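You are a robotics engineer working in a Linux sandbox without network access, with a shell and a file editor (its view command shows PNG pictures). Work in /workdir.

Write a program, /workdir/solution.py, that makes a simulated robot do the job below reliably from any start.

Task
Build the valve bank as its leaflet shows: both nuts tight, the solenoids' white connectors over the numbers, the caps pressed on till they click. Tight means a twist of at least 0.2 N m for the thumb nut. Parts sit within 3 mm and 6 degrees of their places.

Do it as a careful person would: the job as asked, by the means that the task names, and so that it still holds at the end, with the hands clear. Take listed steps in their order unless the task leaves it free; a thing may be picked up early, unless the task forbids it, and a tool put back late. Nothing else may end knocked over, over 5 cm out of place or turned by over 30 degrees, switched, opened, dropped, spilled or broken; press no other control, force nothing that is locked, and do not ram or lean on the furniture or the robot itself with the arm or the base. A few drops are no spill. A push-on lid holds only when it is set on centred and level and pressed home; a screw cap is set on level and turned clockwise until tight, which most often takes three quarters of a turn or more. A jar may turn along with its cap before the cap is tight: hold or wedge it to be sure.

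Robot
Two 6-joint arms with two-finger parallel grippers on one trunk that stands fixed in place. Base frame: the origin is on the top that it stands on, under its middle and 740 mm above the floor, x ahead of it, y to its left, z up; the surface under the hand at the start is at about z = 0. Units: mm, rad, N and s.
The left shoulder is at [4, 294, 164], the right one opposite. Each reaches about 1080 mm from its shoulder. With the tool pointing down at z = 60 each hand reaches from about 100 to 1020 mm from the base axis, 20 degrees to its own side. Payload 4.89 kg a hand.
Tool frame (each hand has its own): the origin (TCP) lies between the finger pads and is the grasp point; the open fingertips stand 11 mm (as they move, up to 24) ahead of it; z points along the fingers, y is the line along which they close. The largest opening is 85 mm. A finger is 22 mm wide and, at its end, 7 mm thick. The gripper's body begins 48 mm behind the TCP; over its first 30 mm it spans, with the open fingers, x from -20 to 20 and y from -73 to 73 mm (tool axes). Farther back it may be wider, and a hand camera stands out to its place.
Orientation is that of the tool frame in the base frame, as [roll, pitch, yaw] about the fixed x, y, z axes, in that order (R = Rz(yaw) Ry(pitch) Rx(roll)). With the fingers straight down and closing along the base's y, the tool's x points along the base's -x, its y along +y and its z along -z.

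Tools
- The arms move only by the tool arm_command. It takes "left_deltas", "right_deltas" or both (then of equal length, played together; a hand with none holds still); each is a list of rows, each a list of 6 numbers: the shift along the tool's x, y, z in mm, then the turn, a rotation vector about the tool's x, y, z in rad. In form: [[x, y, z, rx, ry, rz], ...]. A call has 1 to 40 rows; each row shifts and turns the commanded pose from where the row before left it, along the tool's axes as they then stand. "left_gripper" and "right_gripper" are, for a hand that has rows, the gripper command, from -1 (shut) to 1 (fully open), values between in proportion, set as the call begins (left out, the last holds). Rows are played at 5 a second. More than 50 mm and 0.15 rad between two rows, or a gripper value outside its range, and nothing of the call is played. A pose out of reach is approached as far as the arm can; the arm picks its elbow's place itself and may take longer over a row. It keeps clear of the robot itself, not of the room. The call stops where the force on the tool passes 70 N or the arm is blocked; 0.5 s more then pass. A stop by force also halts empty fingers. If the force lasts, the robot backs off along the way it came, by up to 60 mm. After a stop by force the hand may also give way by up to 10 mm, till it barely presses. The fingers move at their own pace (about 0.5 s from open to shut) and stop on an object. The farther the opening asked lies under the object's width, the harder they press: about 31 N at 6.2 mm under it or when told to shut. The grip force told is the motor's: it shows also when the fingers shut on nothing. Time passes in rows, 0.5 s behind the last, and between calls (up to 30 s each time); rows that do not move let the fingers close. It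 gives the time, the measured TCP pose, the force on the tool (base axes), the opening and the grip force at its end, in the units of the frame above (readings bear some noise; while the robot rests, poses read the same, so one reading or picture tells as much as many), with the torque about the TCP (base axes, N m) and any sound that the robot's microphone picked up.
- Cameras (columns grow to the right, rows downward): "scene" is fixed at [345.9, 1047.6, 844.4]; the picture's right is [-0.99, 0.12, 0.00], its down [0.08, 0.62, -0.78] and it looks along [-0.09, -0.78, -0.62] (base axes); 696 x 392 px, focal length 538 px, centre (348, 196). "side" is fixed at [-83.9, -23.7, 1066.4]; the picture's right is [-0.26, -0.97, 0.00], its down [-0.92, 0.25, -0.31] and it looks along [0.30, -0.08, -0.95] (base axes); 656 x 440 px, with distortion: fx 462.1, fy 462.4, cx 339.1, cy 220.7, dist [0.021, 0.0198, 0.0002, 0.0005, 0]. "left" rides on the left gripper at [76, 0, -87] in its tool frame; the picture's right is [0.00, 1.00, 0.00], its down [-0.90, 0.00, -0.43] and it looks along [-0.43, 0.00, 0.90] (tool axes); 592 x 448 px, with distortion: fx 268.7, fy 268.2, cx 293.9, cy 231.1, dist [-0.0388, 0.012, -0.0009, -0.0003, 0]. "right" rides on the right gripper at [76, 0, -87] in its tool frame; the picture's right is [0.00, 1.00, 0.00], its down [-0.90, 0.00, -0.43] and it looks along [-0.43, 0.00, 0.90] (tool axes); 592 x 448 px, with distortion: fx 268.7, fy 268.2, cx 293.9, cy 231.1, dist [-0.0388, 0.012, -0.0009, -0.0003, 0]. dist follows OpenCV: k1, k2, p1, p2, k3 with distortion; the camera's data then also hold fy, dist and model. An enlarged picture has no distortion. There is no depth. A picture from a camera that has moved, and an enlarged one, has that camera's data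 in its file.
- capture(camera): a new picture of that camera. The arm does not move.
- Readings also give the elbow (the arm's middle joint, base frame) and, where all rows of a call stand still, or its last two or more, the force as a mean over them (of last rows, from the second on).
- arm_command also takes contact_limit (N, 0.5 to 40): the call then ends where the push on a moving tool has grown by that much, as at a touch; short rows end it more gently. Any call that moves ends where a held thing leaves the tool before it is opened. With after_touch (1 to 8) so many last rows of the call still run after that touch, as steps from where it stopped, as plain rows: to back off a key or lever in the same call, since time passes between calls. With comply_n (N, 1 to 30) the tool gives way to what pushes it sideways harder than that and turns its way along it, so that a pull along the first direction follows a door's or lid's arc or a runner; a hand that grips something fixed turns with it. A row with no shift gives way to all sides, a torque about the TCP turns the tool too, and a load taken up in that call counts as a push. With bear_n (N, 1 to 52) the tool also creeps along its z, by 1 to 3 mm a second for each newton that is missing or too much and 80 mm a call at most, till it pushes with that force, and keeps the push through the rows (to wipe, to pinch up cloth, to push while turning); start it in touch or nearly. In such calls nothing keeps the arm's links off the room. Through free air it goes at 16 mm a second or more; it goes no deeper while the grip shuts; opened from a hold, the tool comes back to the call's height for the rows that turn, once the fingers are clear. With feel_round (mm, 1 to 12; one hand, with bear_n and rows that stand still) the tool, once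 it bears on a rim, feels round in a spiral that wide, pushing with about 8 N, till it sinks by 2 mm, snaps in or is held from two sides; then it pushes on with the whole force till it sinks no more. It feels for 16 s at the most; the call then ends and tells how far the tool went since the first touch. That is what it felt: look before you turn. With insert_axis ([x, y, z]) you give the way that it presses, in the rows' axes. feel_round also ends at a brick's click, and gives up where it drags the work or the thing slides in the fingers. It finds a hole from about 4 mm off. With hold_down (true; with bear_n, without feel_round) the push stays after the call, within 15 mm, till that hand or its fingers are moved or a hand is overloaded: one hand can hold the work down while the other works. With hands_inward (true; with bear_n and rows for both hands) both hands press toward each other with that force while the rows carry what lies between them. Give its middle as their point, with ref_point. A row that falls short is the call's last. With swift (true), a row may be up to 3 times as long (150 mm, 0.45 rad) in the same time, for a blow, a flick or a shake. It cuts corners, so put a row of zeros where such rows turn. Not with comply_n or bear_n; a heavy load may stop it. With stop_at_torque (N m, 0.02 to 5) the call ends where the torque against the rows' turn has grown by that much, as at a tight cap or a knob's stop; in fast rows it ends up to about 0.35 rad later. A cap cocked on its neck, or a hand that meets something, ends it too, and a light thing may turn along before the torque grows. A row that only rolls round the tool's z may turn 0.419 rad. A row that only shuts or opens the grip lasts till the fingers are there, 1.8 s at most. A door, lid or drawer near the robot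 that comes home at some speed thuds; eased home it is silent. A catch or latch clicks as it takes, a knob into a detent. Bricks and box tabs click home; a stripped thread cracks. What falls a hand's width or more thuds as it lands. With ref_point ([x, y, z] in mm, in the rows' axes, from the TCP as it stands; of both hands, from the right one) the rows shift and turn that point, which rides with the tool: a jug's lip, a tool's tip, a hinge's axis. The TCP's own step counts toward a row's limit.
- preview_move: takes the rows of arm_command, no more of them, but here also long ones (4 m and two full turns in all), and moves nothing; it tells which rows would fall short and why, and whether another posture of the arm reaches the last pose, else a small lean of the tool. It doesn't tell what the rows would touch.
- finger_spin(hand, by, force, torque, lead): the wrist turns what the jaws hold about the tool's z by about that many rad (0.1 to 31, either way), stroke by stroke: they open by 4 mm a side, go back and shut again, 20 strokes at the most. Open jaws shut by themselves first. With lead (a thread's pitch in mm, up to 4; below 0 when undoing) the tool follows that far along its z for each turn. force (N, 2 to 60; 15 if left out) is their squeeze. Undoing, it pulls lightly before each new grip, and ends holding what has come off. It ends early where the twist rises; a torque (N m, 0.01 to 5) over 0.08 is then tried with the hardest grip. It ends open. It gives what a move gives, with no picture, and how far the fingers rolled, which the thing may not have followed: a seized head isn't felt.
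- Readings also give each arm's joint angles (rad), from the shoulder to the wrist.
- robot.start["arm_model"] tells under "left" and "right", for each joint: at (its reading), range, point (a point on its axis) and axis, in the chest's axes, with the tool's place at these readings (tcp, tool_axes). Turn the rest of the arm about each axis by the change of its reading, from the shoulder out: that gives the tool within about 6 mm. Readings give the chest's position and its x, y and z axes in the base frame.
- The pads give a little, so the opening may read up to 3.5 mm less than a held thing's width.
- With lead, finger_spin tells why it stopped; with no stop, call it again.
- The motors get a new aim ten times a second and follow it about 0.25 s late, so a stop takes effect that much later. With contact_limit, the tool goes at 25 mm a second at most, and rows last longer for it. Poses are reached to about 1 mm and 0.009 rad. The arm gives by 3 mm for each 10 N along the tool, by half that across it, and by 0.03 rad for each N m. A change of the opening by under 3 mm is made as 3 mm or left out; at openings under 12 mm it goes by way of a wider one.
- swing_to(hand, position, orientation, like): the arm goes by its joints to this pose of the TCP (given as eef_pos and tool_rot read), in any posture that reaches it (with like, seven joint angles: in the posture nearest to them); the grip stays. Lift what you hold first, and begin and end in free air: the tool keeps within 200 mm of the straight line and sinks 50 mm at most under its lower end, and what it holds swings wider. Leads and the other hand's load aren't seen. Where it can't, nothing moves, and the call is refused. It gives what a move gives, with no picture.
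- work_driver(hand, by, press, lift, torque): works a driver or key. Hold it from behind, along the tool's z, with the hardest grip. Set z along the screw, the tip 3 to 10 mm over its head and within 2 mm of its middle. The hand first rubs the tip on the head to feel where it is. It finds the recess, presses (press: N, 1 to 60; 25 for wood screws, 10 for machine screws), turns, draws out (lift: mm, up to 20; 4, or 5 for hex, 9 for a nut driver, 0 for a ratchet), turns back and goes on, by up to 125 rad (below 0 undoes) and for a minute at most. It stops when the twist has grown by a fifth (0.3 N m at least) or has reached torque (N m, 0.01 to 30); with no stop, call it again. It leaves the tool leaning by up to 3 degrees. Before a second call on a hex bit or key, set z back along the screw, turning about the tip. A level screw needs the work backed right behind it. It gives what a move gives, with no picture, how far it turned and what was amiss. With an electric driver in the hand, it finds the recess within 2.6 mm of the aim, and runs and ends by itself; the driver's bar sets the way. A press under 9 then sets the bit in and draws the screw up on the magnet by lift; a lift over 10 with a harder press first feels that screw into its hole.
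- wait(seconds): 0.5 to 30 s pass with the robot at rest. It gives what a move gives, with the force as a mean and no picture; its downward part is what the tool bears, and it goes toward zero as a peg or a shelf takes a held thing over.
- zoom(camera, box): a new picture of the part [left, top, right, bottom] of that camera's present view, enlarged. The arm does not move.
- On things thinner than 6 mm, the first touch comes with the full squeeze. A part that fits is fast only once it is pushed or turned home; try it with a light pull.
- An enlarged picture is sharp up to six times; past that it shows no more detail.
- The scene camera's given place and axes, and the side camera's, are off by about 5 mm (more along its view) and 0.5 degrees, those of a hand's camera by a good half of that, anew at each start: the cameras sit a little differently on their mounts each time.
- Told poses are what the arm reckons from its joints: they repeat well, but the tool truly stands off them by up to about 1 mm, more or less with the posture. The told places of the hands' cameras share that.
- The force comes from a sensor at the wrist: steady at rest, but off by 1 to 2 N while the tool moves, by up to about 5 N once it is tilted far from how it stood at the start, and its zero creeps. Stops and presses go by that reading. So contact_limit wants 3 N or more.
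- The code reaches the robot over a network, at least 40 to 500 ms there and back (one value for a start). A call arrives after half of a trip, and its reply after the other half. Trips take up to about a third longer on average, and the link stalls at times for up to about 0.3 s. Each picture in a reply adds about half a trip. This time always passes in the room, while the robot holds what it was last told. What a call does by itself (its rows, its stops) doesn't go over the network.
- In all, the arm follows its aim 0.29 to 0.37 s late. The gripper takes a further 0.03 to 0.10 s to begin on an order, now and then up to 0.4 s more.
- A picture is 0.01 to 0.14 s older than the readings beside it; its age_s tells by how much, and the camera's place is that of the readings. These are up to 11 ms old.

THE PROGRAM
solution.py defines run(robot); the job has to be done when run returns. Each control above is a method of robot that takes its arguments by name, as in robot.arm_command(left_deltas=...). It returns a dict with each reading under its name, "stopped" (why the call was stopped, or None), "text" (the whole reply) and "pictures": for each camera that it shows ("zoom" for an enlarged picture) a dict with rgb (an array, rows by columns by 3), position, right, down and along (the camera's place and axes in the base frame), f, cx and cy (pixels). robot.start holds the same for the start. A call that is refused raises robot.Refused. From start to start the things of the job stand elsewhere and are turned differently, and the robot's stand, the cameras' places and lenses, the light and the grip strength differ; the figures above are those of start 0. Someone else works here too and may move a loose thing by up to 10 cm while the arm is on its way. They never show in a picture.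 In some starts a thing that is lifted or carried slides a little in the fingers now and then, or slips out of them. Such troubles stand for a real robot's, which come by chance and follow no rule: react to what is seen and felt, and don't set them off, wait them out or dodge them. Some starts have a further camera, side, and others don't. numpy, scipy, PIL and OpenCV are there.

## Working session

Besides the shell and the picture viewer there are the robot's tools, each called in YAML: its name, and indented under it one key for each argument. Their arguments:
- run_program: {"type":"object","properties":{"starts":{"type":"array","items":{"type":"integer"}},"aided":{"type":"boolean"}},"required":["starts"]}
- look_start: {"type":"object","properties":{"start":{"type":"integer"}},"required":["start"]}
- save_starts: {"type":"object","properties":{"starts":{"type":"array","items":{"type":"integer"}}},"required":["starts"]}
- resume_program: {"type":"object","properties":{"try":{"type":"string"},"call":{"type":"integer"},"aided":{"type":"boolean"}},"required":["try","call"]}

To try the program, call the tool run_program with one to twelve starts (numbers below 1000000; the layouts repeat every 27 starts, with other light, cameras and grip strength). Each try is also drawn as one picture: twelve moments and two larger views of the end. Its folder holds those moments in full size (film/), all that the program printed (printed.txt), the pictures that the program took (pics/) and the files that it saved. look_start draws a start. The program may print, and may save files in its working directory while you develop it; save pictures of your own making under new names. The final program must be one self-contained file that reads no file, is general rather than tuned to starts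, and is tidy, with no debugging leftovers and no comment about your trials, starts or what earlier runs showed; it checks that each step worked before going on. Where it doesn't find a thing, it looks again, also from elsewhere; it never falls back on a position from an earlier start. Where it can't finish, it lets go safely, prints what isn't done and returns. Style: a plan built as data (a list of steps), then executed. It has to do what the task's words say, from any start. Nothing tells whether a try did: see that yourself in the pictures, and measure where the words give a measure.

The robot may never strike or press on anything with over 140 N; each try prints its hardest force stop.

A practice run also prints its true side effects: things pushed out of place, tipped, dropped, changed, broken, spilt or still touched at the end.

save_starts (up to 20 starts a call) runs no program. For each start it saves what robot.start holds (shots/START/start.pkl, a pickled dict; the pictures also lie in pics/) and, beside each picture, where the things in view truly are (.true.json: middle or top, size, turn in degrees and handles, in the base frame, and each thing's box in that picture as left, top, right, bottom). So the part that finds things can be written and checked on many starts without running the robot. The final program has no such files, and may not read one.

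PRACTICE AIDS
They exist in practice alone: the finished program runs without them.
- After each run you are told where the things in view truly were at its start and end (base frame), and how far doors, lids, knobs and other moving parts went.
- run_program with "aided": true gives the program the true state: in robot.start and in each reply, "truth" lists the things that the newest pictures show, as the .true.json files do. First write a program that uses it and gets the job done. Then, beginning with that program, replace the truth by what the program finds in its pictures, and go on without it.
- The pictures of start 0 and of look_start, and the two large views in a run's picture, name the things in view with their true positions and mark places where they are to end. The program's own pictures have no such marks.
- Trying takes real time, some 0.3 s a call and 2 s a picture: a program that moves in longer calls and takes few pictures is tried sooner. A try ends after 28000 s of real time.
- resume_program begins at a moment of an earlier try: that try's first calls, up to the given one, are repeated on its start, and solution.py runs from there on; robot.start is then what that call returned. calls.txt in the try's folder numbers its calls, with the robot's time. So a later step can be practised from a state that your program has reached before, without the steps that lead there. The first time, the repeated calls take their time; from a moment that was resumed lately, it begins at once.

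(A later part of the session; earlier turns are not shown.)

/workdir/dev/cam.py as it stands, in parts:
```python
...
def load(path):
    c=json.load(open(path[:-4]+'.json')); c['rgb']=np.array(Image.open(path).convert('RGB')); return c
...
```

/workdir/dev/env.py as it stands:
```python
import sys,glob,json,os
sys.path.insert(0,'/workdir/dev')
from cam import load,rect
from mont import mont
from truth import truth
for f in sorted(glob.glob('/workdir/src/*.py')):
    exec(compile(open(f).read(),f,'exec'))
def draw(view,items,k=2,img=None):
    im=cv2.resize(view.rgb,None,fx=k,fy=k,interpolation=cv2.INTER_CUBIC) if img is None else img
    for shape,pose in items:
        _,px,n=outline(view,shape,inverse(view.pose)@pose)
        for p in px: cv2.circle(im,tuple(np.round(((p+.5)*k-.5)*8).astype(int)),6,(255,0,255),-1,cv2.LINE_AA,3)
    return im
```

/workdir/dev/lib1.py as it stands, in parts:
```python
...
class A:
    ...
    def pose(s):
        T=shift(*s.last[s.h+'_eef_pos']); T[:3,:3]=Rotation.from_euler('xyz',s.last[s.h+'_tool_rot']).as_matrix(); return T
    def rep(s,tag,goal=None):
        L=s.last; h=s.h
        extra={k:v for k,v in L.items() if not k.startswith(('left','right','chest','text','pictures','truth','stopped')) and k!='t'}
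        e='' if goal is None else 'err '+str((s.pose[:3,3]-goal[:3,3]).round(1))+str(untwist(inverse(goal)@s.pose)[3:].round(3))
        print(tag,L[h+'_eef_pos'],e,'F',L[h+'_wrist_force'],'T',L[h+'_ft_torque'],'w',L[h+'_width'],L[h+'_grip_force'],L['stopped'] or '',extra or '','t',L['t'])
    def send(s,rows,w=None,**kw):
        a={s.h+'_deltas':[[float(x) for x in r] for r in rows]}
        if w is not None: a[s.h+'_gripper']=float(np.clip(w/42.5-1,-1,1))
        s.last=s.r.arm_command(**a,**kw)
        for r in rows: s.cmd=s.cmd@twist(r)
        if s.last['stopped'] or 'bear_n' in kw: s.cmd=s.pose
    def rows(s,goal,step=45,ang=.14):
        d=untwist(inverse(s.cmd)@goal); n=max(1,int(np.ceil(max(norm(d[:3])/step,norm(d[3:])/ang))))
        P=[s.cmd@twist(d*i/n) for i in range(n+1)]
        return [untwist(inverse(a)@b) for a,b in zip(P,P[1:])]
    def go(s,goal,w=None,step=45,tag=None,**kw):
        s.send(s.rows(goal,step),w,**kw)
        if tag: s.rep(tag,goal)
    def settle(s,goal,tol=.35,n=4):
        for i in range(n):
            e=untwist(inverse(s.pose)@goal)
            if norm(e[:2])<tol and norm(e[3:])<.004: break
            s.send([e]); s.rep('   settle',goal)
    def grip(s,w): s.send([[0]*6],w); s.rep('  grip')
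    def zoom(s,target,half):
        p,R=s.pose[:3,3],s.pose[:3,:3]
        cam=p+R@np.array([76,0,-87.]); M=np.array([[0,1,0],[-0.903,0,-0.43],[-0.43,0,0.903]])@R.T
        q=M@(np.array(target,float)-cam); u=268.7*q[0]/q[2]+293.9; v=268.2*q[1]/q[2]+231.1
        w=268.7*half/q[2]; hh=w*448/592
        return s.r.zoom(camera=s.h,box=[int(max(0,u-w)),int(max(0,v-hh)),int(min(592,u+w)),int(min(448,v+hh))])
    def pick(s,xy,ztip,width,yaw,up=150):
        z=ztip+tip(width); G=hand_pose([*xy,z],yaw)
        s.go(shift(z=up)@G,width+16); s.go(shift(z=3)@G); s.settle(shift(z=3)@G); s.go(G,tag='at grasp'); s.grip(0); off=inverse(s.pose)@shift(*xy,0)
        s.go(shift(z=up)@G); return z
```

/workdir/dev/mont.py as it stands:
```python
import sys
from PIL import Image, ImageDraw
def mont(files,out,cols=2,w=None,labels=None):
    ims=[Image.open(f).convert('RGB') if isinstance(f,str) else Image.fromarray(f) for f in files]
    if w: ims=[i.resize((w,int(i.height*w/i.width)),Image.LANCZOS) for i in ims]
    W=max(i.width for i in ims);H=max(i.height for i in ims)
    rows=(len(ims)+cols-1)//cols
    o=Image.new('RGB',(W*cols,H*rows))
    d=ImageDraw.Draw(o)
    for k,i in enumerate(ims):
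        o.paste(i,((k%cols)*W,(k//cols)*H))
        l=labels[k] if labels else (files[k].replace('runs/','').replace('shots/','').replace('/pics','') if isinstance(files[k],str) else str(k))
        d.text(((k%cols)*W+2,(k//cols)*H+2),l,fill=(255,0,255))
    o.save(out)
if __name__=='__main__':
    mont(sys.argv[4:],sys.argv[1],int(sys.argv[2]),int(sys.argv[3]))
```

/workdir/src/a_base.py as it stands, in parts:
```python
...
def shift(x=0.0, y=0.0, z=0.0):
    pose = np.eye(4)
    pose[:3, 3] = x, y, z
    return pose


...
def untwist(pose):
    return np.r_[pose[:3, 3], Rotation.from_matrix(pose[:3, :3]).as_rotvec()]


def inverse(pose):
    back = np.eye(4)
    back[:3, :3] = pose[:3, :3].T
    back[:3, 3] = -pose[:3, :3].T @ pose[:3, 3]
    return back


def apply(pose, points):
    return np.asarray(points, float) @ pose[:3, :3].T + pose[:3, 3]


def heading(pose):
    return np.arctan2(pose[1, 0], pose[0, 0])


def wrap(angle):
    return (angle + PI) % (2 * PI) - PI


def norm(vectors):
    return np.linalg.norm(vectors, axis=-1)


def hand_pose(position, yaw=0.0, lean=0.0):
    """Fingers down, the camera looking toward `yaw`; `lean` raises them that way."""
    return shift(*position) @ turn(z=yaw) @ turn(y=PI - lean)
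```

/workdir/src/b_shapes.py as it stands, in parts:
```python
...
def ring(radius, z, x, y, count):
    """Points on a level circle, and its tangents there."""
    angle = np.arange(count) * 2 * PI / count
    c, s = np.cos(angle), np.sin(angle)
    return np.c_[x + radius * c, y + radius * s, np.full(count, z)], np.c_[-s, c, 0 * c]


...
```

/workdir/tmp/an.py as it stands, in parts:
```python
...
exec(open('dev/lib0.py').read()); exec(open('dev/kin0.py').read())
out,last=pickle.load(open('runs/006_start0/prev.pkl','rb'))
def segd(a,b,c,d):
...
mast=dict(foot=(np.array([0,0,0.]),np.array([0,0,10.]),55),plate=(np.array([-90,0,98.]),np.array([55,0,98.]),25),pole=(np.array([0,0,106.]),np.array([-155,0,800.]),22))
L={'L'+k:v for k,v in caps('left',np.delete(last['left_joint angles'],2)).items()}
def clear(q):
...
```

run_program:
  starts: [0]

```text
start 0: the program ran to its end; ended at 96 s after 66 calls; force stops 0; side effects: none; picture: runs/008_start0/film.png
truly, at the start (base frame, mm): valve cartridge middle [312.0, 61.0, 39.0], turned -15.0 degrees; valve cartridge middle [350.0, 248.0, 39.0], turned -160.0 degrees; valve cartridge middle [339.0, 133.0, 39.0], turned 61.0 degrees; clamp bar middle [200.0, 259.0, 18.0], turned -91.0 degrees; red solenoid middle [163.0, -322.0, 16.0], turned -3.0 degrees; black solenoid middle [326.0, -61.0, 16.0], turned -104.0 degrees; green solenoid middle [361.0, -431.0, 16.0], turned -128.0 degrees; thumb nut middle [47.0, -130.0, 9.0], turned -53.0 degrees; thumb nut middle [228.0, -246.0, 9.0], turned -14.0 degrees; solenoid cap middle [137.0, -264.0, 8.0], turned 153.0 degrees; solenoid cap middle [322.0, -118.0, 8.0], turned -91.0 degrees; solenoid cap middle [13.0, -76.0, 8.0], turned -72.0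 degrees; valve bank leaflet middle [485.0, -53.0, 133.0], turned -92.0 degrees; stock carton middle [549.0, -370.0, 50.0], turned -89.0 degrees; stock carton middle [549.0, -550.0, 65.0], turned -90.0 degrees; stock carton middle [549.0, 264.0, 45.0], turned -91.0 degrees
truly, at the end (base frame, mm): valve cartridge middle [204.0, -104.0, 61.0], turned -14.0 degrees; valve cartridge middle [204.0, -1.0, 61.0], turned -162.0 degrees; valve cartridge middle [204.0, -52.0, 61.0], turned 61.0 degrees; clamp bar middle [200.0, 259.0, 18.0], turned -91.0 degrees; red solenoid middle [163.0, -322.0, 16.0], turned -3.0 degrees; black solenoid middle [326.0, -61.0, 16.0], turned -104.0 degrees; green solenoid middle [361.0, -431.0, 16.0], turned -128.0 degrees; thumb nut middle [47.0, -130.0, 9.0], turned -53.0 degrees; thumb nut middle [228.0, -246.0, 9.0], turned -14.0 degrees; solenoid cap middle [137.0, -264.0, 8.0], turned 153.0 degrees; solenoid cap middle [322.0, -118.0, 8.0], turned -91.0 degrees; solenoid cap middle [13.0, -76.0, 8.0], turned -72.0 degrees; valve bank leaflet middle [485.0, -53.0, 133.0], turned -92.0 degrees; stock carton middle [549.0, -370.0, 50.0], turned -89.0 degrees; cartridge rack middle [277.0, 247.0, 10.0], turned -90.0 degrees; bar rest middle [200.0, 259.0, 7.0], turned -91.0 degrees
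4, 0.0] w 12.1 30.6   t 51.9
   settle [204.6, -51.3, 101.5] err [ 0.4  0.4 -0.3][ 0.004 -0.002 -0.002] F [0.3, -0.3, -1.0] T [0.04, 0.04, -0.01] w 12.1 30.7   t 53.0
   settle [203.5, -51.6, 102.0] err [-0.7  0.1  0.2][ 0.002 -0.002 -0.004] F [0.2, -0.3, -1.3] T [0.04, 0.05, -0.01] w 12.1 30.6   t 54.0
bear [204.3, -52.4, 84.1] err [  0.1  -0.7 -14.7][ 0.004 -0.004 -0.002] F [0.4, -0.7, -0.9] T [-0.1, -0.06, 0.0] w 12.1 30.7   t 55.8
bear [204.4, -52.3, 74.2] err [  0.2  -0.6 -24.6][ 0.004 -0.004 -0.002] F [-1.0, 3.2, 25.2] T [0.18, 0.13, -0.01] w 12.1 30.7   t 58.6
  grip [204.5, -52.3, 74.1]  F [0.5, -0.3, -0.4] T [0.04, 0.07, 0.0] w 29.9 0.1   t 61.2
   settle [349.9, 250.1, 53.4] err [-0.4  0.6 -3.4][-0.004  0.005  0.004] F [0.3, -0.2, -0.3] T [0.01, 0.04, -0.01] w 26.9 0.1   t 68.0
   settle [350.8, 248.5, 56.7] err [ 0.5 -1.  -0.1][-0.004 -0.003 -0.006] F [0.5, -0.1, -0.4] T [0.02, 0.07, 0.0] w 26.9 0.0   t 69.0
   settle [349.9, 250.2, 56.7] err [-0.4  0.7 -0.1][ 0.006 -0.003  0.004] F [0.7, -0.1, -0.7] T [0.01, 0.09, -0.01] w 26.9 0.0   t 70.0
   settle [350.0, 249.8, 57.7] err [-0.3  0.3  0.9][-0.004 -0.005  0.004] F [0.7, -0.2, -0.4] T [0.02, 0.09, -0.01] w 26.9 0.0   t 71.1
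at grasp [351.5, 248.3, 50.4] err [ 1.2 -1.2 -3.4][0.007 0.002 0.004] F [-0.4, -4.2, 15.8] T [-0.41, 0.04, 0.0] w 28.1 4.0   t 72.1
  grip [352.1, 248.5, 52.1]  F [0.3, 0.0, 19.9] T [-0.03, 0.06, -0.01] w 12.1 30.9   t 73.4
above [205.1, -0.2, 93.3] err [-0.5 -0.5 -8.5][0.002 0.002 0.005] F [1.2, -2.7, -0.2] T [-0.11, -0.01, 0.0] w 12.1 30.5   t 78.8
   settle [205.4, 0.6, 101.1] err [-0.2  0.3 -0.7][-0.008  0.003 -0.003] F [0.3, -0.5, -1.3] T [0.08, 0.03, -0.01] w 12.1 31.3   t 79.9
   settle [206.0, 0.7, 102.0] err [0.4 0.4 0.2][0.002 0.005 0.005] F [0.5, -0.2, -1.2] T [0.02, 0.03, -0.01] w 12.1 31.0   t 81.1
   settle [205.5, 0.6, 101.3] err [-0.1  0.3 -0.5][ 0.004 -0.003 -0.003] F [0.4, -0.2, -1.3] T [0.05, 0.04, 0.0] w 12.1 30.5   t 82.1
   settle [205.5, -0.4, 101.7] err [-0.1 -0.7 -0.1][-0.007 -0.005  0.005] F [0.1, -0.4, -1.4] T [0.06, 0.01, 0.0] w 12.1 30.7   t 83.2
feel [205.5, -1.2, 74.1] err [ -0.1  -1.5 -24.7][ 0.002  0.002 -0.019] F [0.4, -0.3, 0.5] T [-0.02, 0.04, -0.01] w 12.1 30.7 stopped in row 2 (left hand): it sank and bears again, or is held from two sides; the commanded pose is now the measured one {'the left tool went since the first touch': [0.1, -0.8, 0.0]} t 92.7
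  grip [205.5, -1.2, 74.1]  F [0.4, 0.1, 0.1] T [-0.01, 0.05, 0.0] w 29.6 0.2   t 94.3
```

```bash
cd /workdir; cat runs/008_start0/printed.txt | head -40; tail -3 runs/008_start0/calls.txt;  P=runs/008_start0/pics; python3 dev/mont.py tmp/a.png 4 400 $(ls $P/*.png | grep -v 000_)
```

```text
at grasp [312.4, 62.7, 53.4] err [ 0.2  0.  -0.4][-0.    -0.002 -0.002] F [0.3, 0.3, 0.0] T [-0.03, 0.04, 0.0] w 28.1 0.0   t 6.6
  grip [312.4, 62.7, 53.7]  F [0.2, 0.7, 0.3] T [-0.03, 0.04, 0.0] w 12.1 30.9   t 7.8
above [204.0, -103.1, 101.2] err [-0.3  0.6 -0.6][-0.    -0.002 -0.   ] F [-0.1, 0.3, -1.2] T [-0.03, -0.02, 0.0] w 12.1 31.1   t 12.7
   settle [204.0, -104.3, 102.1] err [-0.3 -0.6  0.3][-0.    -0.002 -0.   ] F [0.3, -0.1, -1.2] T [0.02, 0.02, 0.0] w 12.1 30.9   t 13.8
   settle [205.2, -103.2, 101.7] err [ 0.9  0.5 -0.1][-0.    -0.002 -0.   ] F [0.0, -0.3, -1.0] T [0.04, -0.02, 0.0] w 12.1 31.1   t 14.8
   settle [204.1, -104.2, 102.6] err [-0.2 -0.5  0.8][-0.001  0.007 -0.   ] F [-0.1, -0.1, -1.0] T [0.03, -0.01, -0.01] w 12.1 31.2   t 15.8
   settle [203.9, -103.2, 101.2] err [-0.4  0.5 -0.6][ 0.001 -0.002 -0.   ] F [0.3, -0.5, -1.0] T [0.08, 0.03, -0.01] w 12.1 30.5   t 16.9
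down [204.5, -104.2, 75.7] err [ 0.2 -0.5 10.9][ 0.006 -0.002 -0.   ] F [0.5, -0.8, 0.2] T [0.01, 0.05, 0.01] w 12.1 30.5 stopped in row 16 (left hand): the force on the tool changed by as much as was asked; the commanded pose now lies on the row's line, as far along as the tool got  t 21.3
wait [204.5, -104.1, 75.7]  F [0.3, -4.1, -0.6] T [-0.08, 0.1, 0.01] w 12.1 30.7   t 22.5
down [204.5, -104.3, 75.7] err [ 0.2 -0.6 10.9][ 0.001 -0.002 -0.   ] F [0.3, -0.7, 0.1] T [-0.06, 0.04, 0.01] w 12.1 31.8 stopped in row 4 (left hand): the force on the tool changed by as much as was asked; the commanded pose now lies on the row's line, as far along as the tool got  t 24.1
wait [204.5, -104.2, 75.7]  F [0.3, -3.2, -0.5] T [-0.1, 0.07, 0.01] w 12.1 31.0   t 25.4
down [204.5, -104.4, 75.7] err [ 0.2 -0.7 10.9][ 0.002 -0.002 -0.   ] F [0.3, -0.8, 0.5] T [-0.03, 0.03, 0.01] w 12.1 31.2 stopped in row 4 (left hand): the force on the tool changed by as much as was asked; the commanded pose now lies on the row's line, as far along as the tool got  t 27.0
wait [204.5, -104.2, 75.7]  F [0.3, -3.5, -0.4] T [-0.05, 0.08, 0.01] w 12.1 30.9   t 28.3
down [204.5, -104.3, 75.7] err [ 0.2 -0.6 10.9][ 0.002 -0.004 -0.   ] F [0.5, -1.0, 0.6] T [-0.03, 0.04, 0.0] w 12.1 30.7 stopped in row 5 (left hand): the force on the tool changed by as much as was asked; the commanded pose now lies on the row's line, as far along as the tool got  t 29.9
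wait [204.7, -104.3, 75.8]  F [0.6, -3.5, -0.6] T [-0.2, 0.02, 0.01] w 12.1 30.5   t 31.2
  grip [203.7, -103.5, 75.7]  F [0.1, -0.1, -0.3] T [0.0, 0.0, 0.0] w 29.9 0.1   t 32.8
   settle [338.6, 135.1, 56.9] err [-0.7  0.6  0.1][ 0.004 -0.003 -0.002] F [0.3, 0.1, -0.1] T [-0.01, 0.03, 0.0] w 26.9 0.1   t 39.4
   settle [339.6, 133.9, 55.7] err [ 0.3 -0.6 -1.1][ 0.002 -0.002 -0.002] F [0.0, 0.0, 0.0] T [0.01, -0.02, -0.01] w 26.9 0.1   t 40.4
   settle [339.7, 134.9, 57.0] err [0.4 0.4 0.2][-0.008  0.006 -0.002] F [0.1, -0.3, -0.3] T [0.04, 0.01, 0.0] w 26.9 0.1   t 41.4
   settle [338.7, 134.2, 57.0] err [-0.6 -0.3  0.2][ 0.004 -0.004 -0.002] F [0.7, 0.0, -0.3] T [0.01, 0.11, -0.01] w 26.9 0.0   t 42.5
at grasp [340.3, 134.9, 54.9] err [1.  0.4 1.1][-0.007  0.005  0.008] F [0.0, -0.3, -0.2] T [0.03, 0.0, 0.0] w 26.9 0.1   t 43.5
  grip [340.2, 134.9, 55.0]  F [-0.1, -0.4, 0.1] T [0.03, -0.01, 0.01] w 12.1 30.8   t 44.8
above [204.4, -51.2, 102.2] err [0.2 0.5 0.4][-0.007  0.005  0.009] F [0.3, 0.2, -0.8] T [-0.02, 0.03, 0.0] w 12.1 30.8   t 49.8
   settle [204.0, -52.0, 102.3] err [-0.2 -0.3  0.5][ 0.004 -0.002 -0.002] F [0.3, -0.1, -1.1] T [0.02, 0.03, 0.0] w 12.1 31.0   t 50.9
   settle [204.2, -51.8, 101.8] err [ 0.  -0.1 -0. ][-0.007  0.005 -0.002] F [0.4, 0.1, -0.5] T [-0.02, 0.04, 0.0] w 12.1 30.6   t 51.9
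   settle [204.6, -51.3, 101.5] err [ 0.4  0.4 -0.3][ 0.004 -0.002 -0.002] F [0.3, -0.3, -1.0] T [0.04, 0.04, -0.01] w 12.1 30.7   t 53.0
   settle [203.5, -51.6, 102.0] err [-0.7  0.1  0.2][ 0.002 -0.002 -0.004] F [0.2, -0.3, -1.3] T [0.04, 0.05, -0.01] w 12.1 30.6   t 54.0
bear [204.3, -52.4, 84.1] err [  0.1  -0.7 -14.7][ 0.004 -0.004 -0.002] F [0.4, -0.7, -0.9] T [-0.1, -0.06, 0.0] w 12.1 30.7   t 55.8
bear [204.4, -52.3, 74.2] err [  0.2  -0.6 -24.6][ 0.004 -0.004 -0.002] F [-1.0, 3.2, 25.2] T [0.18, 0.13, -0.01] w 12.1 30.7   t 58.6
  grip [204.5, -52.3, 74.1]  F [0.5, -0.3, -0.4] T [0.04, 0.07, 0.0] w 29.9 0.1   t 61.2
   settle [349.9, 250.1, 53.4] err [-0.4  0.6 -3.4][-0.004  0.005  0.004] F [0.3, -0.2, -0.3] T [0.01, 0.04, -0.01] w 26.9 0.1   t 68.0
   settle [350.8, 248.5, 56.7] err [ 0.5 -1.  -0.1][-0.004 -0.003 -0.006] F [0.5, -0.1, -0.4] T [0.02, 0.07, 0.0] w 26.9 0.0   t 69.0
   settle [349.9, 250.2, 56.7] err [-0.4  0.7 -0.1][ 0.006 -0.003  0.004] F [0.7, -0.1, -0.7] T [0.01, 0.09, -0.01] w 26.9 0.0   t 70.0
   settle [350.0, 249.8, 57.7] err [-0.3  0.3  0.9][-0.004 -0.005  0.004] F [0.7, -0.2, -0.4] T [0.02, 0.09, -0.01] w 26.9 0.0   t 71.1
at grasp [351.5, 248.3, 50.4] err [ 1.2 -1.2 -3.4][0.007 0.002 0.004] F [-0.4, -4.2, 15.8] T [-0.41, 0.04, 0.0] w 28.1 4.0   t 72.1
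  grip [352.1, 248.5, 52.1]  F [0.3, 0.0, 19.9] T [-0.03, 0.06, -0.01] w 12.1 30.9   t 73.4
above [205.1, -0.2, 93.3] err [-0.5 -0.5 -8.5][0.002 0.002 0.005] F [1.2, -2.7, -0.2] T [-0.11, -0.01, 0.0] w 12.1 30.5   t 78.8
   settle [205.4, 0.6, 101.1] err [-0.2  0.3 -0.7][-0.008  0.003 -0.003] F [0.3, -0.5, -1.3] T [0.08, 0.03, -0.01] w 12.1 31.3   t 79.9
   settle [206.0, 0.7, 102.0] err [0.4 0.4 0.2][0.002 0.005 0.005] F [0.5, -0.2, -1.2] T [0.02, 0.03, -0.01] w 12.1 31.0   t 81.1
   settle [205.5, 0.6, 101.3] err [-0.1  0.3 -0.5][ 0.004 -0.003 -0.003] F [0.4, -0.2, -1.3] T [0.05, 0.04, 0.0] w 12.1 30.5   t 82.1
64 94.3 s arm_command
65 95.9 s arm_command
66 96.2 s zoom
```

```bash
cd /workdir
python3 - <<'EOF'
s=open('dev/lib1.py').read()
s=s.replace("""        if s.last['stopped'] or 'bear_n' in kw: s.cmd=s.pose
""","""        if s.last['stopped']: s.cmd=s.pose
        elif 'bear_n' in kw: s.cmd=s.pose@shift(z=0.3*max(0,s.last[s.h+'_wrist_force'][2]))
        elif norm(s.last[s.h+'_wrist_force'])<5 and norm(s.cmd[:3,3]-s.pose[:3,3])>1.8: s.cmd=s.pose
""").replace("s.send([e]); s.rep('   settle',goal)","s.send([e*.6]); s.rep('   settle',goal)").replace("tol=.35,n=4","tol=.45,n=3").replace("norm(e[3:])<.004","abs(e[5])<.005")
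s=s.replace("L['stopped'] or ''","(L['stopped'] or '')[:90]")
open('dev/lib1.py','w').write(s)
EOF
cat > solution.py <<'EOF'
exec(open('/workdir/dev/lib1.py').read())
def run(robot):
    a=A(robot,'left'); M=np.load('/workdir/tmp/M0.npy'); M[2,3]=0; yaw=heading(M)+PI/2
    a.go(shift(z=40)@a.pose)
    z=a.pick((200.0,260.1),12.5,36,np.radians(-1.3),up=150)
    a.r.capture(camera='left')
    G=hand_pose(apply(M,[0,0,49])+[0,0,z-14],yaw)
    a.go(shift(z=100)@G); a.go(shift(z=54)@G,tag='above'); a.settle(shift(z=54)@G)
    a.r.capture(camera='left')
    for i in range(3):
        a.go(shift(z=-3)@G,step=3,contact_limit=6,tag='down')
        if a.pose[2,3]<G[2,3]+2: break
        a.send([[0]*6]*2,bear_n=10,feel_round=2); a.rep('feel',G)
    a.r.capture(camera='left')
    a.grip(50); a.go(shift(z=100)@G)
    z=a.pick((229.0,-244.5),6.5,24,0,up=150)
    G=hand_pose(apply(M,[100.3,0,57])+[0,0,z],yaw)
    a.go(shift(z=100)@G); a.go(shift(z=13)@G,tag='above'); a.settle(shift(z=13)@G)
    a.zoom(apply(M,[100,0,65]),40)
    a.go(shift(z=-3)@G,step=2,contact_limit=5,tag='down')
    a.zoom(apply(M,[100,0,65]),40)
    for i in range(3):
        a.last=robot.finger_spin(hand='left',by=25,force=15,torque=0.3,lead=1.25); a.cmd=a.pose; a.rep('spin',G)
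        print(a.last['stopped'],a.last['left_joint angles'])
        a.zoom(apply(M,[100,0,65]),40)
        if a.last['stopped']: break
    a.go(shift(z=100)@a.pose)
EOF
```

```text
(no output)
```

resume_program:
  try: "runs/008_start0"
  call: 65

```text
start 0: the program crashed; ended at 173 s after 23 calls; force stops 0; side effects: none; picture: runs/009_start0/film.png
truly, at the start (base frame, mm): valve cartridge middle [312.0, 61.0, 39.0], turned -15.0 degrees; valve cartridge middle [350.0, 248.0, 39.0], turned -160.0 degrees; valve cartridge middle [339.0, 133.0, 39.0], turned 61.0 degrees; clamp bar middle [200.0, 259.0, 18.0], turned -91.0 degrees; red solenoid middle [163.0, -322.0, 16.0], turned -3.0 degrees; black solenoid middle [326.0, -61.0, 16.0], turned -104.0 degrees; green solenoid middle [361.0, -431.0, 16.0], turned -128.0 degrees; thumb nut middle [47.0, -130.0, 9.0], turned -53.0 degrees; thumb nut middle [228.0, -246.0, 9.0], turned -14.0 degrees; solenoid cap middle [137.0, -264.0, 8.0], turned 153.0 degrees; solenoid cap middle [322.0, -118.0, 8.0], turned -91.0 degrees; solenoid cap middle [13.0, -76.0, 8.0], turned -72.0 degrees; valve bank leaflet middle [485.0, -53.0, 133.0], turned -92.0 degrees; stock carton middle [549.0, -370.0, 50.0], turned -89.0 degrees; stock carton middle [549.0, -550.0, 65.0], turned -90.0 degrees; stock carton middle [549.0, 264.0, 45.0], turned -91.0 degrees
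truly, at the end (base frame, mm): valve cartridge middle [204.0, -104.0, 61.0], turned -14.0 degrees; valve cartridge middle [204.0, -1.0, 61.0], turned -162.0 degrees; valve cartridge middle [204.0, -53.0, 61.0], turned 89.0 degrees; clamp bar middle [200.0, 259.0, 18.0], turned -91.0 degrees; red solenoid middle [163.0, -322.0, 16.0], turned -3.0 degrees; black solenoid middle [326.0, -61.0, 16.0], turned -104.0 degrees; green solenoid middle [361.0, -431.0, 16.0], turned -128.0 degrees; thumb nut middle [47.0, -130.0, 9.0], turned -53.0 degrees; thumb nut middle [228.0, -246.0, 9.0], turned -14.0 degrees; solenoid cap middle [137.0, -264.0, 8.0], turned 153.0 degrees; solenoid cap middle [322.0, -118.0, 8.0], turned -91.0 degrees; solenoid cap middle [13.0, -76.0, 8.0], turned -72.0 degrees; valve bank leaflet middle [485.0, -53.0, 133.0], turned -92.0 degrees; stock carton middle [549.0, -370.0, 50.0], turned -89.0 degrees; stock carton middle [549.0, -550.0, 65.0], turned -90.0 degrees
, 120.1] err [ 0.7  0.  84.6][0.    0.005 0.002] F [0.4, 0.1, 0.2] T [-0.01, 0.04, 0.0] w 51.7 0.1   t 101.6
  grip [200.7, 260.1, 120.1]  F [0.3, -0.1, 0.1] T [0.02, 0.04, 0.0] w 0.0 24.7   t 103.0
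above [203.9, -50.9, 124.0] err [-0.3  0.8 -0.5][-0.004  0.    -0.   ] F [0.5, -0.1, -0.2] T [0.0, 0.05, 0.01] w 0.0 24.9   t 108.2
   settle [204.0, -51.7, 124.1] err [-0.2  0.  -0.4][-0.004  0.    -0.   ] F [0.7, 0.1, -0.4] T [-0.01, 0.09, -0.01] w 0.0 25.3   t 109.4
down [203.8, -51.6, 123.1] err [-0.4  0.1 55.6][-0.004  0.    -0.   ] F [0.6, 0.0, 0.3] T [-0.02, 0.09, 0.0] w 0.0 24.5 stopped in row 3 (left hand): the force on the tool changed by as much as was asked; the c  t 111.1
feel [204.1, -51.8, 123.0] err [-0.1 -0.1 52.5][-0.001 -0.     0.017] F [-1.4, 0.4, 7.2] T [-0.03, 0.07, 0.01] w 0.0 20.9  {'the left tool went since the first touch': [0.3, -0.1, 0.0]} t 128.6
down [204.0, -51.7, 123.1] err [-0.2  0.  55.6][0.006 0.    0.008] F [-0.2, 1.3, 4.0] T [0.0, 0.05, 0.0] w 0.0 24.4 stopped in row 3 (left hand): the force on the tool changed by as much as was asked; the c  t 129.9
feel [204.9, -49.3, 123.4] err [ 0.7  2.4 52.9][ 0.006 -0.002  0.002] F [-0.2, -2.1, 7.3] T [-0.05, 0.05, -0.01] w 0.0 25.1  {'the left tool went since the first touch': [0.7, 2.1, 0.5]} t 147.5
down [205.0, -48.9, 123.0] err [ 0.8  2.8 55.5][ 0.006 -0.002  0.002] F [0.4, -0.5, 0.7] T [0.06, 0.09, -0.02] w 0.0 24.8 stopped in row 3 (left hand): the force on the tool changed by as much as was asked; the c  t 148.8
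feel [204.1, -47.2, 123.3] err [-0.1  4.5 52.8][ 0.004 -0.005  0.021] F [1.0, -2.8, 7.6] T [-0.01, 0.04, 0.02] w 0.0 24.9  {'the left tool went since the first touch': [-0.9, 1.5, 0.4]} t 166.2
  grip [204.0, -46.9, 122.8]  F [0.2, -0.5, -0.1] T [0.07, 0.02, -0.01] w 50.3 0.0   t 168.4
Traceback (most recent call last):
  File "solution.py", line 16, in run
    z=a.pick((229.0,-244.5),6.5,24,0,up=150)
  File "<string>", line 44, in pick
  File "<string>", line 34, in settle
  File "<string>", line 18, in send
Refused: row 1 steps farther than a row can; nothing moved
```

```bash
cd /workdir; head -8 runs/009_start0/printed.txt; tail -25 runs/009_start0/calls.txt | head -8
```

```text
at grasp [200.7, 260.1, 120.1] err [ 0.7  0.  84.6][0.    0.005 0.002] F [0.4, 0.1, 0.2] T [-0.01, 0.04, 0.0] w 51.7 0.1   t 101.6
  grip [200.7, 260.1, 120.1]  F [0.3, -0.1, 0.1] T [0.02, 0.04, 0.0] w 0.0 24.7   t 103.0
above [203.9, -50.9, 124.0] err [-0.3  0.8 -0.5][-0.004  0.    -0.   ] F [0.5, -0.1, -0.2] T [0.0, 0.05, 0.01] w 0.0 24.9   t 108.2
   settle [204.0, -51.7, 124.1] err [-0.2  0.  -0.4][-0.004  0.    -0.   ] F [0.7, 0.1, -0.4] T [-0.01, 0.09, -0.01] w 0.0 25.3   t 109.4
down [203.8, -51.6, 123.1] err [-0.4  0.1 55.6][-0.004  0.    -0.   ] F [0.6, 0.0, 0.3] T [-0.02, 0.09, 0.0] w 0.0 24.5 stopped in row 3 (left hand): the force on the tool changed by as much as was asked; the c  t 111.1
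feel [204.1, -51.8, 123.0] err [-0.1 -0.1 52.5][-0.001 -0.     0.017] F [-1.4, 0.4, 7.2] T [-0.03, 0.07, 0.01] w 0.0 20.9  {'the left tool went since the first touch': [0.3, -0.1, 0.0]} t 128.6
down [204.0, -51.7, 123.1] err [-0.2  0.  55.6][0.006 0.    0.008] F [-0.2, 1.3, 4.0] T [0.0, 0.05, 0.0] w 0.0 24.4 stopped in row 3 (left hand): the force on the tool changed by as much as was asked; the c  t 129.9
feel [204.9, -49.3, 123.4] err [ 0.7  2.4 52.9][ 0.006 -0.002  0.002] F [-0.2, -2.1, 7.3] T [-0.05, 0.05, -0.01] w 0.0 25.1  {'the left tool went since the first touch': [0.7, 2.1, 0.5]} t 147.5
63 92.9 s zoom
64 94.3 s arm_command
65 95.9 s arm_command
66 97.0 s arm_command
67 99.2 s arm_command
68 100.5 s arm_command
69 101.6 s arm_command
70 103.0 s arm_command
```

```bash
cd /workdir
cat > src/d_kin.py <<'EOF'

# ---------------------------------------------------------------- the robot's build

SIDES = {'left': 1, 'right': -1}
SHOULDER_HEIGHT, SHOULDER_OFFSET, ELBOW_OFFSET, WRIST_OFFSET = 164.0, 138.0, 131.0, 127.0
UPPER_ARM, FOREARM, WRIST_LINK, HAND_LENGTH = 425.0, 392.0, 100.0, 242.0
JOINT_LOW = np.array([-2.9, -1.6, 0.15, -1.1, 0.3, -3.0])
JOINT_HIGH = np.array([2.9, 1.9, 2.82, 4.7, 2.84, 3.0])
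FULL_OPENING = 85.0


def arm_foot(side):
    return np.array([60.0, 420.0 * side, 0.0])


def tip_ahead(opening):
    """How far the fingertips stand ahead of the TCP: they swing on links."""
    link = 57.15
    return 24.3 - link + np.sqrt(link ** 2 - (opening / 2 - 6) ** 2)


def forward(side, joints):
    """For rows of joint angles: the tool's poses, and the links as (start, end, radius)."""
    q = np.atleast_2d(joints).T[..., None]
    out = np.hstack([np.cos(q[0]), -side * np.sin(q[0]), 0 * q[0]])
    inner = side * np.cross(out, UP)
    foot = arm_foot(side) + 0 * out
    shoulder = foot + SHOULDER_HEIGHT * UP + SHOULDER_OFFSET * inner
    upper = np.sin(q[1]) * out + np.cos(q[1]) * UP
    elbow = shoulder + UPPER_ARM * upper - ELBOW_OFFSET * inner
    wrist = elbow + FOREARM * (np.sin(q[1] + q[2]) * out + np.cos(q[1] + q[2]) * UP)
    pitch = q[1] + q[2] - q[3]
    link = np.cos(pitch) * out - np.sin(pitch) * UP
    knee = wrist + WRIST_OFFSET * inner
    centre = knee + WRIST_LINK * link
    z = np.cos(q[4]) * inner - np.sin(q[4]) * (np.sin(pitch) * out + np.cos(pitch) * UP)
    x = side * np.sin(q[5]) * np.cross(z, link) - np.cos(q[5]) * link
    poses = np.tile(np.eye(4), (len(out), 1, 1))
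    poses[:, :3] = np.stack([x, np.cross(z, x), z, centre + HAND_LENGTH * z], -1)
    links = [(foot, foot + 183 * UP, 60), (shoulder - 100 * inner, shoulder + 20 * inner, 60),
             (shoulder, shoulder + 400 * upper, 50), (elbow + 20 * inner, elbow + 140 * inner, 55),
             (elbow, wrist, 38), (wrist - 20 * inner, knee, 40),
             (knee - 10 * link, centre + 10 * link, 40), (centre - 20 * z, centre + 105 * z, 40)]
    return poses, links


def solve_joints(side, pose):
    """The joint angles for a tool pose, elbow up; None where there are none."""
    z = pose[:3, 2]
    centre = pose[:3, 3] - HAND_LENGTH * z - arm_foot(side)
    offset = SHOULDER_OFFSET - ELBOW_OFFSET + WRIST_OFFSET
    distance = norm(centre[:2])
    if distance < offset + 20:
        return None
    bearing = np.arctan2(centre[1], centre[0]) + side * np.arcsin(offset / distance)
    out = np.array([np.cos(bearing), np.sin(bearing), 0.0])
    inner = side * np.array([out[1], -out[0], 0.0])
    pitch = np.arctan2(-z @ out, -z[2])
    reach = centre @ out - WRIST_LINK * np.cos(pitch)
    rise = centre[2] - SHOULDER_HEIGHT + WRIST_LINK * np.sin(pitch)
    cosine = (reach ** 2 + rise ** 2 - UPPER_ARM ** 2 - FOREARM ** 2) / (2 * UPPER_ARM * FOREARM)
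    if abs(cosine) > 1:
        return None
    elbow = np.arccos(cosine)
    lift = np.arctan2(reach, rise) - np.arctan2(FOREARM * np.sin(elbow), UPPER_ARM + FOREARM * cosine)
    link = np.cos(pitch) * out - np.sin(pitch) * UP
    roll = np.arctan2(side * pose[:3, 0] @ np.cross(z, link), -pose[:3, 0] @ link)
    joints = np.array([wrap(-side * bearing), lift, elbow, lift + elbow - pitch,
                       np.arccos(np.clip(inner @ z, -1, 1)), roll])
    return joints if ((JOINT_LOW < joints) & (joints < JOINT_HIGH)).all() else None


def finger_balls(opening):
    """Balls (x, y, z, radius) that cover the fingers and their links, in the tool's frame."""
    tip, half = tip_ahead(opening), opening / 2
    knuckle = np.array([0, half + 19, tip - 51, 13])
    crank = np.array([0, 51 + opening / 10, -62 - opening / 4, 13])
    one = [[x, half + 4, tip - 4, 4.5] for x in (-7, 0, 7)]
    one += [[x, half + 6, tip - back, 6.5] for x in (-5, 5) for back in (12, 22, 32)]
    one += [[x, half + 6, tip - 45, 10] for x in (-5, 5)]
    one += [knuckle + share * (crank - knuckle) for share in (0, 1 / 3, 2 / 3, 1)]
    return np.vstack([one, np.array(one) * [1, -1, 1, 1]])


HAND_BALLS = np.array(
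    [[0, y, z, 21] for y in (-17, 17) for z in (-68, -88)]
    + [[*point, 14] for point in ring(25, -112, 0, 0, 8)[0]]
    + [[-44, y, z, 14] for y in (-6, 6) for z in (-93, -109)]
    + [[81, 0, -98, 20], [55, 0, -114, 9]], float)

EOF
cat > tmp/e.py <<'EOF'
exec(open('/workdir/dev/lib1.py').read())
import pickle
def segdist(P,a,b):
    v=b-a; s=np.clip(((P-a[:,None])*v[:,None]).sum(-1)/(v*v).sum(-1)[:,None],0,1)
    return norm(P-a[:,None]-s[...,None]*v[:,None])
MAST=[(np.array([0,0,0.]),np.array([0,0,60.]),45),(np.array([0,0,106.]),np.array([-155,0,800.]),20)]
def balls(side,Q,w=85):
    T,L=forward(side,Q); G={}
    for nm,(a,b,r) in zip('post housing upper elbow fore w1 w2 w3'.split(),L):
        n=int(norm(b[0]-a[0])/25)+2; G[nm]=(a[:,None]+np.linspace(0,1,n)[None,:,None]*(b-a)[:,None],np.full(n,r))
    for nm,B in (('hand',HAND_BALLS[:-2]),('cam',HAND_BALLS[-2:]),('fing',finger_balls(w))):
        G[nm]=(np.einsum('nij,kj->nki',T[:,:3,:3],B[:,:3])+T[:,None,:3,3],B[:,3])
    return G,L
def gaps(side,Q,other,w=85):
    G,L=balls(side,Q,w); out={}
    for nm,(P,r) in G.items():
        if nm in('post','housing'): continue
        for k,(a,b,R) in zip(('foot','pole'),MAST): out[nm,k]=(segdist(P,a[None],b[None])-r-R).min(1)
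        for k,(a,b,R) in zip('post housing upper elbow fore w1 w2 w3'.split(),forward(-side,other)[1]): out[nm,'o'+k]=(segdist(P,a,b)-r-R).min(1)
        if nm not in('upper','elbow','fore'):
            for k,(a,b,R) in zip(('post','housing','upper'),L): out[nm,k]=(segdist(P,a,b)-r-R).min(1)
        if nm in('hand','cam','fing'):
            a,b,R=L[4]; out[nm,'fore']=(segdist(P,a,b)-r-R).min(1)
    return out
def gmin(*a): return np.min(list(gaps(*a).values()),0)
def Q(a): return np.delete(a.last[a.h+'_joint angles'],2)
def jgo(a,q1,w=None):
    s=SIDES[a.h]; q0=solve_joints(s,a.cmd)
    for n in range(1,200):
        T=forward(s,np.linspace(q0,q1,n+1))[0]; T[0]=a.cmd; rows=np.array([untwist(inverse(x)@y) for x,y in zip(T,T[1:])])
        if norm(rows[:,:3]).max()<49 and norm(rows[:,3:]).max()<.148: break
    for i in range(0,n,40): a.send(rows[i:i+40],w)
    a.rep('jgo',T[-1]); print(Q(a),q1)
def run(robot):
    l=A(robot,'left'); r=A(robot,'right')
    jgo(l,[.4,-.1,.4,.3,PI/2,0]); jgo(l,[1.75,-.1,.4,.3,PI/2,0]); other=Q(l)
    q0=solve_joints(-1,hand_pose([380,-150,330],0.3)); jgo(r,q0,45)
    robot.capture(camera='scene'); robot.capture(camera='side')
    rng=np.random.default_rng(1); out=[]; t=time.time(); tt=[]
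    while len(out)<330:
        k=len(out)%6
        if k<3: an=rng.uniform(-1,1.9); d=rng.uniform(100,260); xy=np.array([60,-420])+d*np.array([np.cos(an),np.sin(an)])
        elif k<4: xy=np.array([rng.uniform(-20,140),rng.uniform(-130,130)])
        else: an=rng.uniform(-2,.5); d=rng.uniform(80,200); xy=np.array([60,420])+d*np.array([np.cos(an),np.sin(an)])
        T=hand_pose([*xy,rng.uniform(25,130)],rng.uniform(-PI,PI),rng.uniform(-.8,.8)*(rng.random()<.8))
        qb=solve_joints(-1,T); qa=solve_joints(-1,shift(*(np.r_[rng.uniform(40,200),rng.uniform(-100,100),rng.uniform(30,200)]))@T)
        if qa is None or qb is None: continue
        if gmin(-1,qb,other,45)[0]>(-15 if k==3 else 8) or gmin(-1,np.linspace(q0,qa,20),other,45).min()<55: continue
        S=np.linspace(qa,qb,100); g=gmin(-1,S,other,45); i0=np.argmax(g<55); i1=np.argmax(g<=max(g[-1],-20 if k==3 else 0))
        path=np.vstack([np.linspace(q0,qa,9),np.linspace(qa,S[i0],4)[1:-1],np.linspace(S[i0],S[i1],28)])
        T=forward(-1,path)[0]; T[0]=r.cmd; rows=[untwist(inverse(x)@y).tolist() for x,y in zip(T,T[1:])]
        t1=time.time(); res=robot.preview_move(right_deltas=rows); out.append((path,res['text'],time.time()-t1))
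    pickle.dump((out,other),open('prev.pkl','wb')); print(time.time()-t)
EOF
cp tmp/e.py solution.py; cp tmp/e.py tmp/prevexp.py; python3 - <<'EOF'
exec(open('tmp/e.py').read())
q=np.array([0.4194, 0.27157, 1.27182, 1.54357, 1.5708, 0.41993]); T=forward(1,q)[0][0]; print(T.round(3), solve_joints(1,T))
for s in (1,-1):
    q=np.array([0.4, 0.27, 1.5, 1.2, 1.2, -2.41993]); T=forward(s,q)[0][0]; print(solve_joints(s,T))
q=np.array([-0.31381, -0.41836, 1.88007, 1.46259, 1.57045, -0.31381]); print(forward(-1,q)[0][0].round(3))
print(forward(1,[1.75,-.1,.4,.3,PI/2,0])[0][0].round(2), hand_pose([0,0,0],0,.3).round(2))
EOF
```

```text
[[-1.00000e+00 -1.00000e-03  0.00000e+00  5.58823e+02]
 [-1.00000e-03  1.00000e+00 -0.00000e+00  5.08840e+01]
 [-0.00000e+00 -0.00000e+00 -1.00000e+00  3.42184e+02]
 [ 0.00000e+00  0.00000e+00  0.00000e+00  1.00000e+00]] [0.4194  0.27157 1.27182 1.54357 1.5708  0.41993]
[ 0.4      0.27     1.5      1.2      1.2     -2.41993]
[ 0.4      0.27     1.5      1.2      1.2     -2.41993]
[[-1.00000e+00 -0.00000e+00  1.00000e-03  4.03119e+02]
 [-0.00000e+00  1.00000e+00  0.00000e+00 -3.90386e+02]
 [-1.00000e-03  0.00000e+00 -1.00000e+00  3.53112e+02]
 [ 0.00000e+00  0.00000e+00  0.00000e+00  1.00000e+00]]
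[[ 1.8000e-01  9.8000e-01 -0.0000e+00 -1.0276e+02]
 [ 9.8000e-01 -1.8000e-01  0.0000e+00  2.7325e+02]
 [ 0.0000e+00 -0.0000e+00 -1.0000e+00  7.1937e+02]
 [ 0.0000e+00  0.0000e+00  0.0000e+00  1.0000e+00]] [[-0.96  0.    0.3   0.  ]
 [ 0.    1.    0.    0.  ]
 [-0.3   0.   -0.96  0.  ]
 [ 0.    0.    0.    1.  ]]
```

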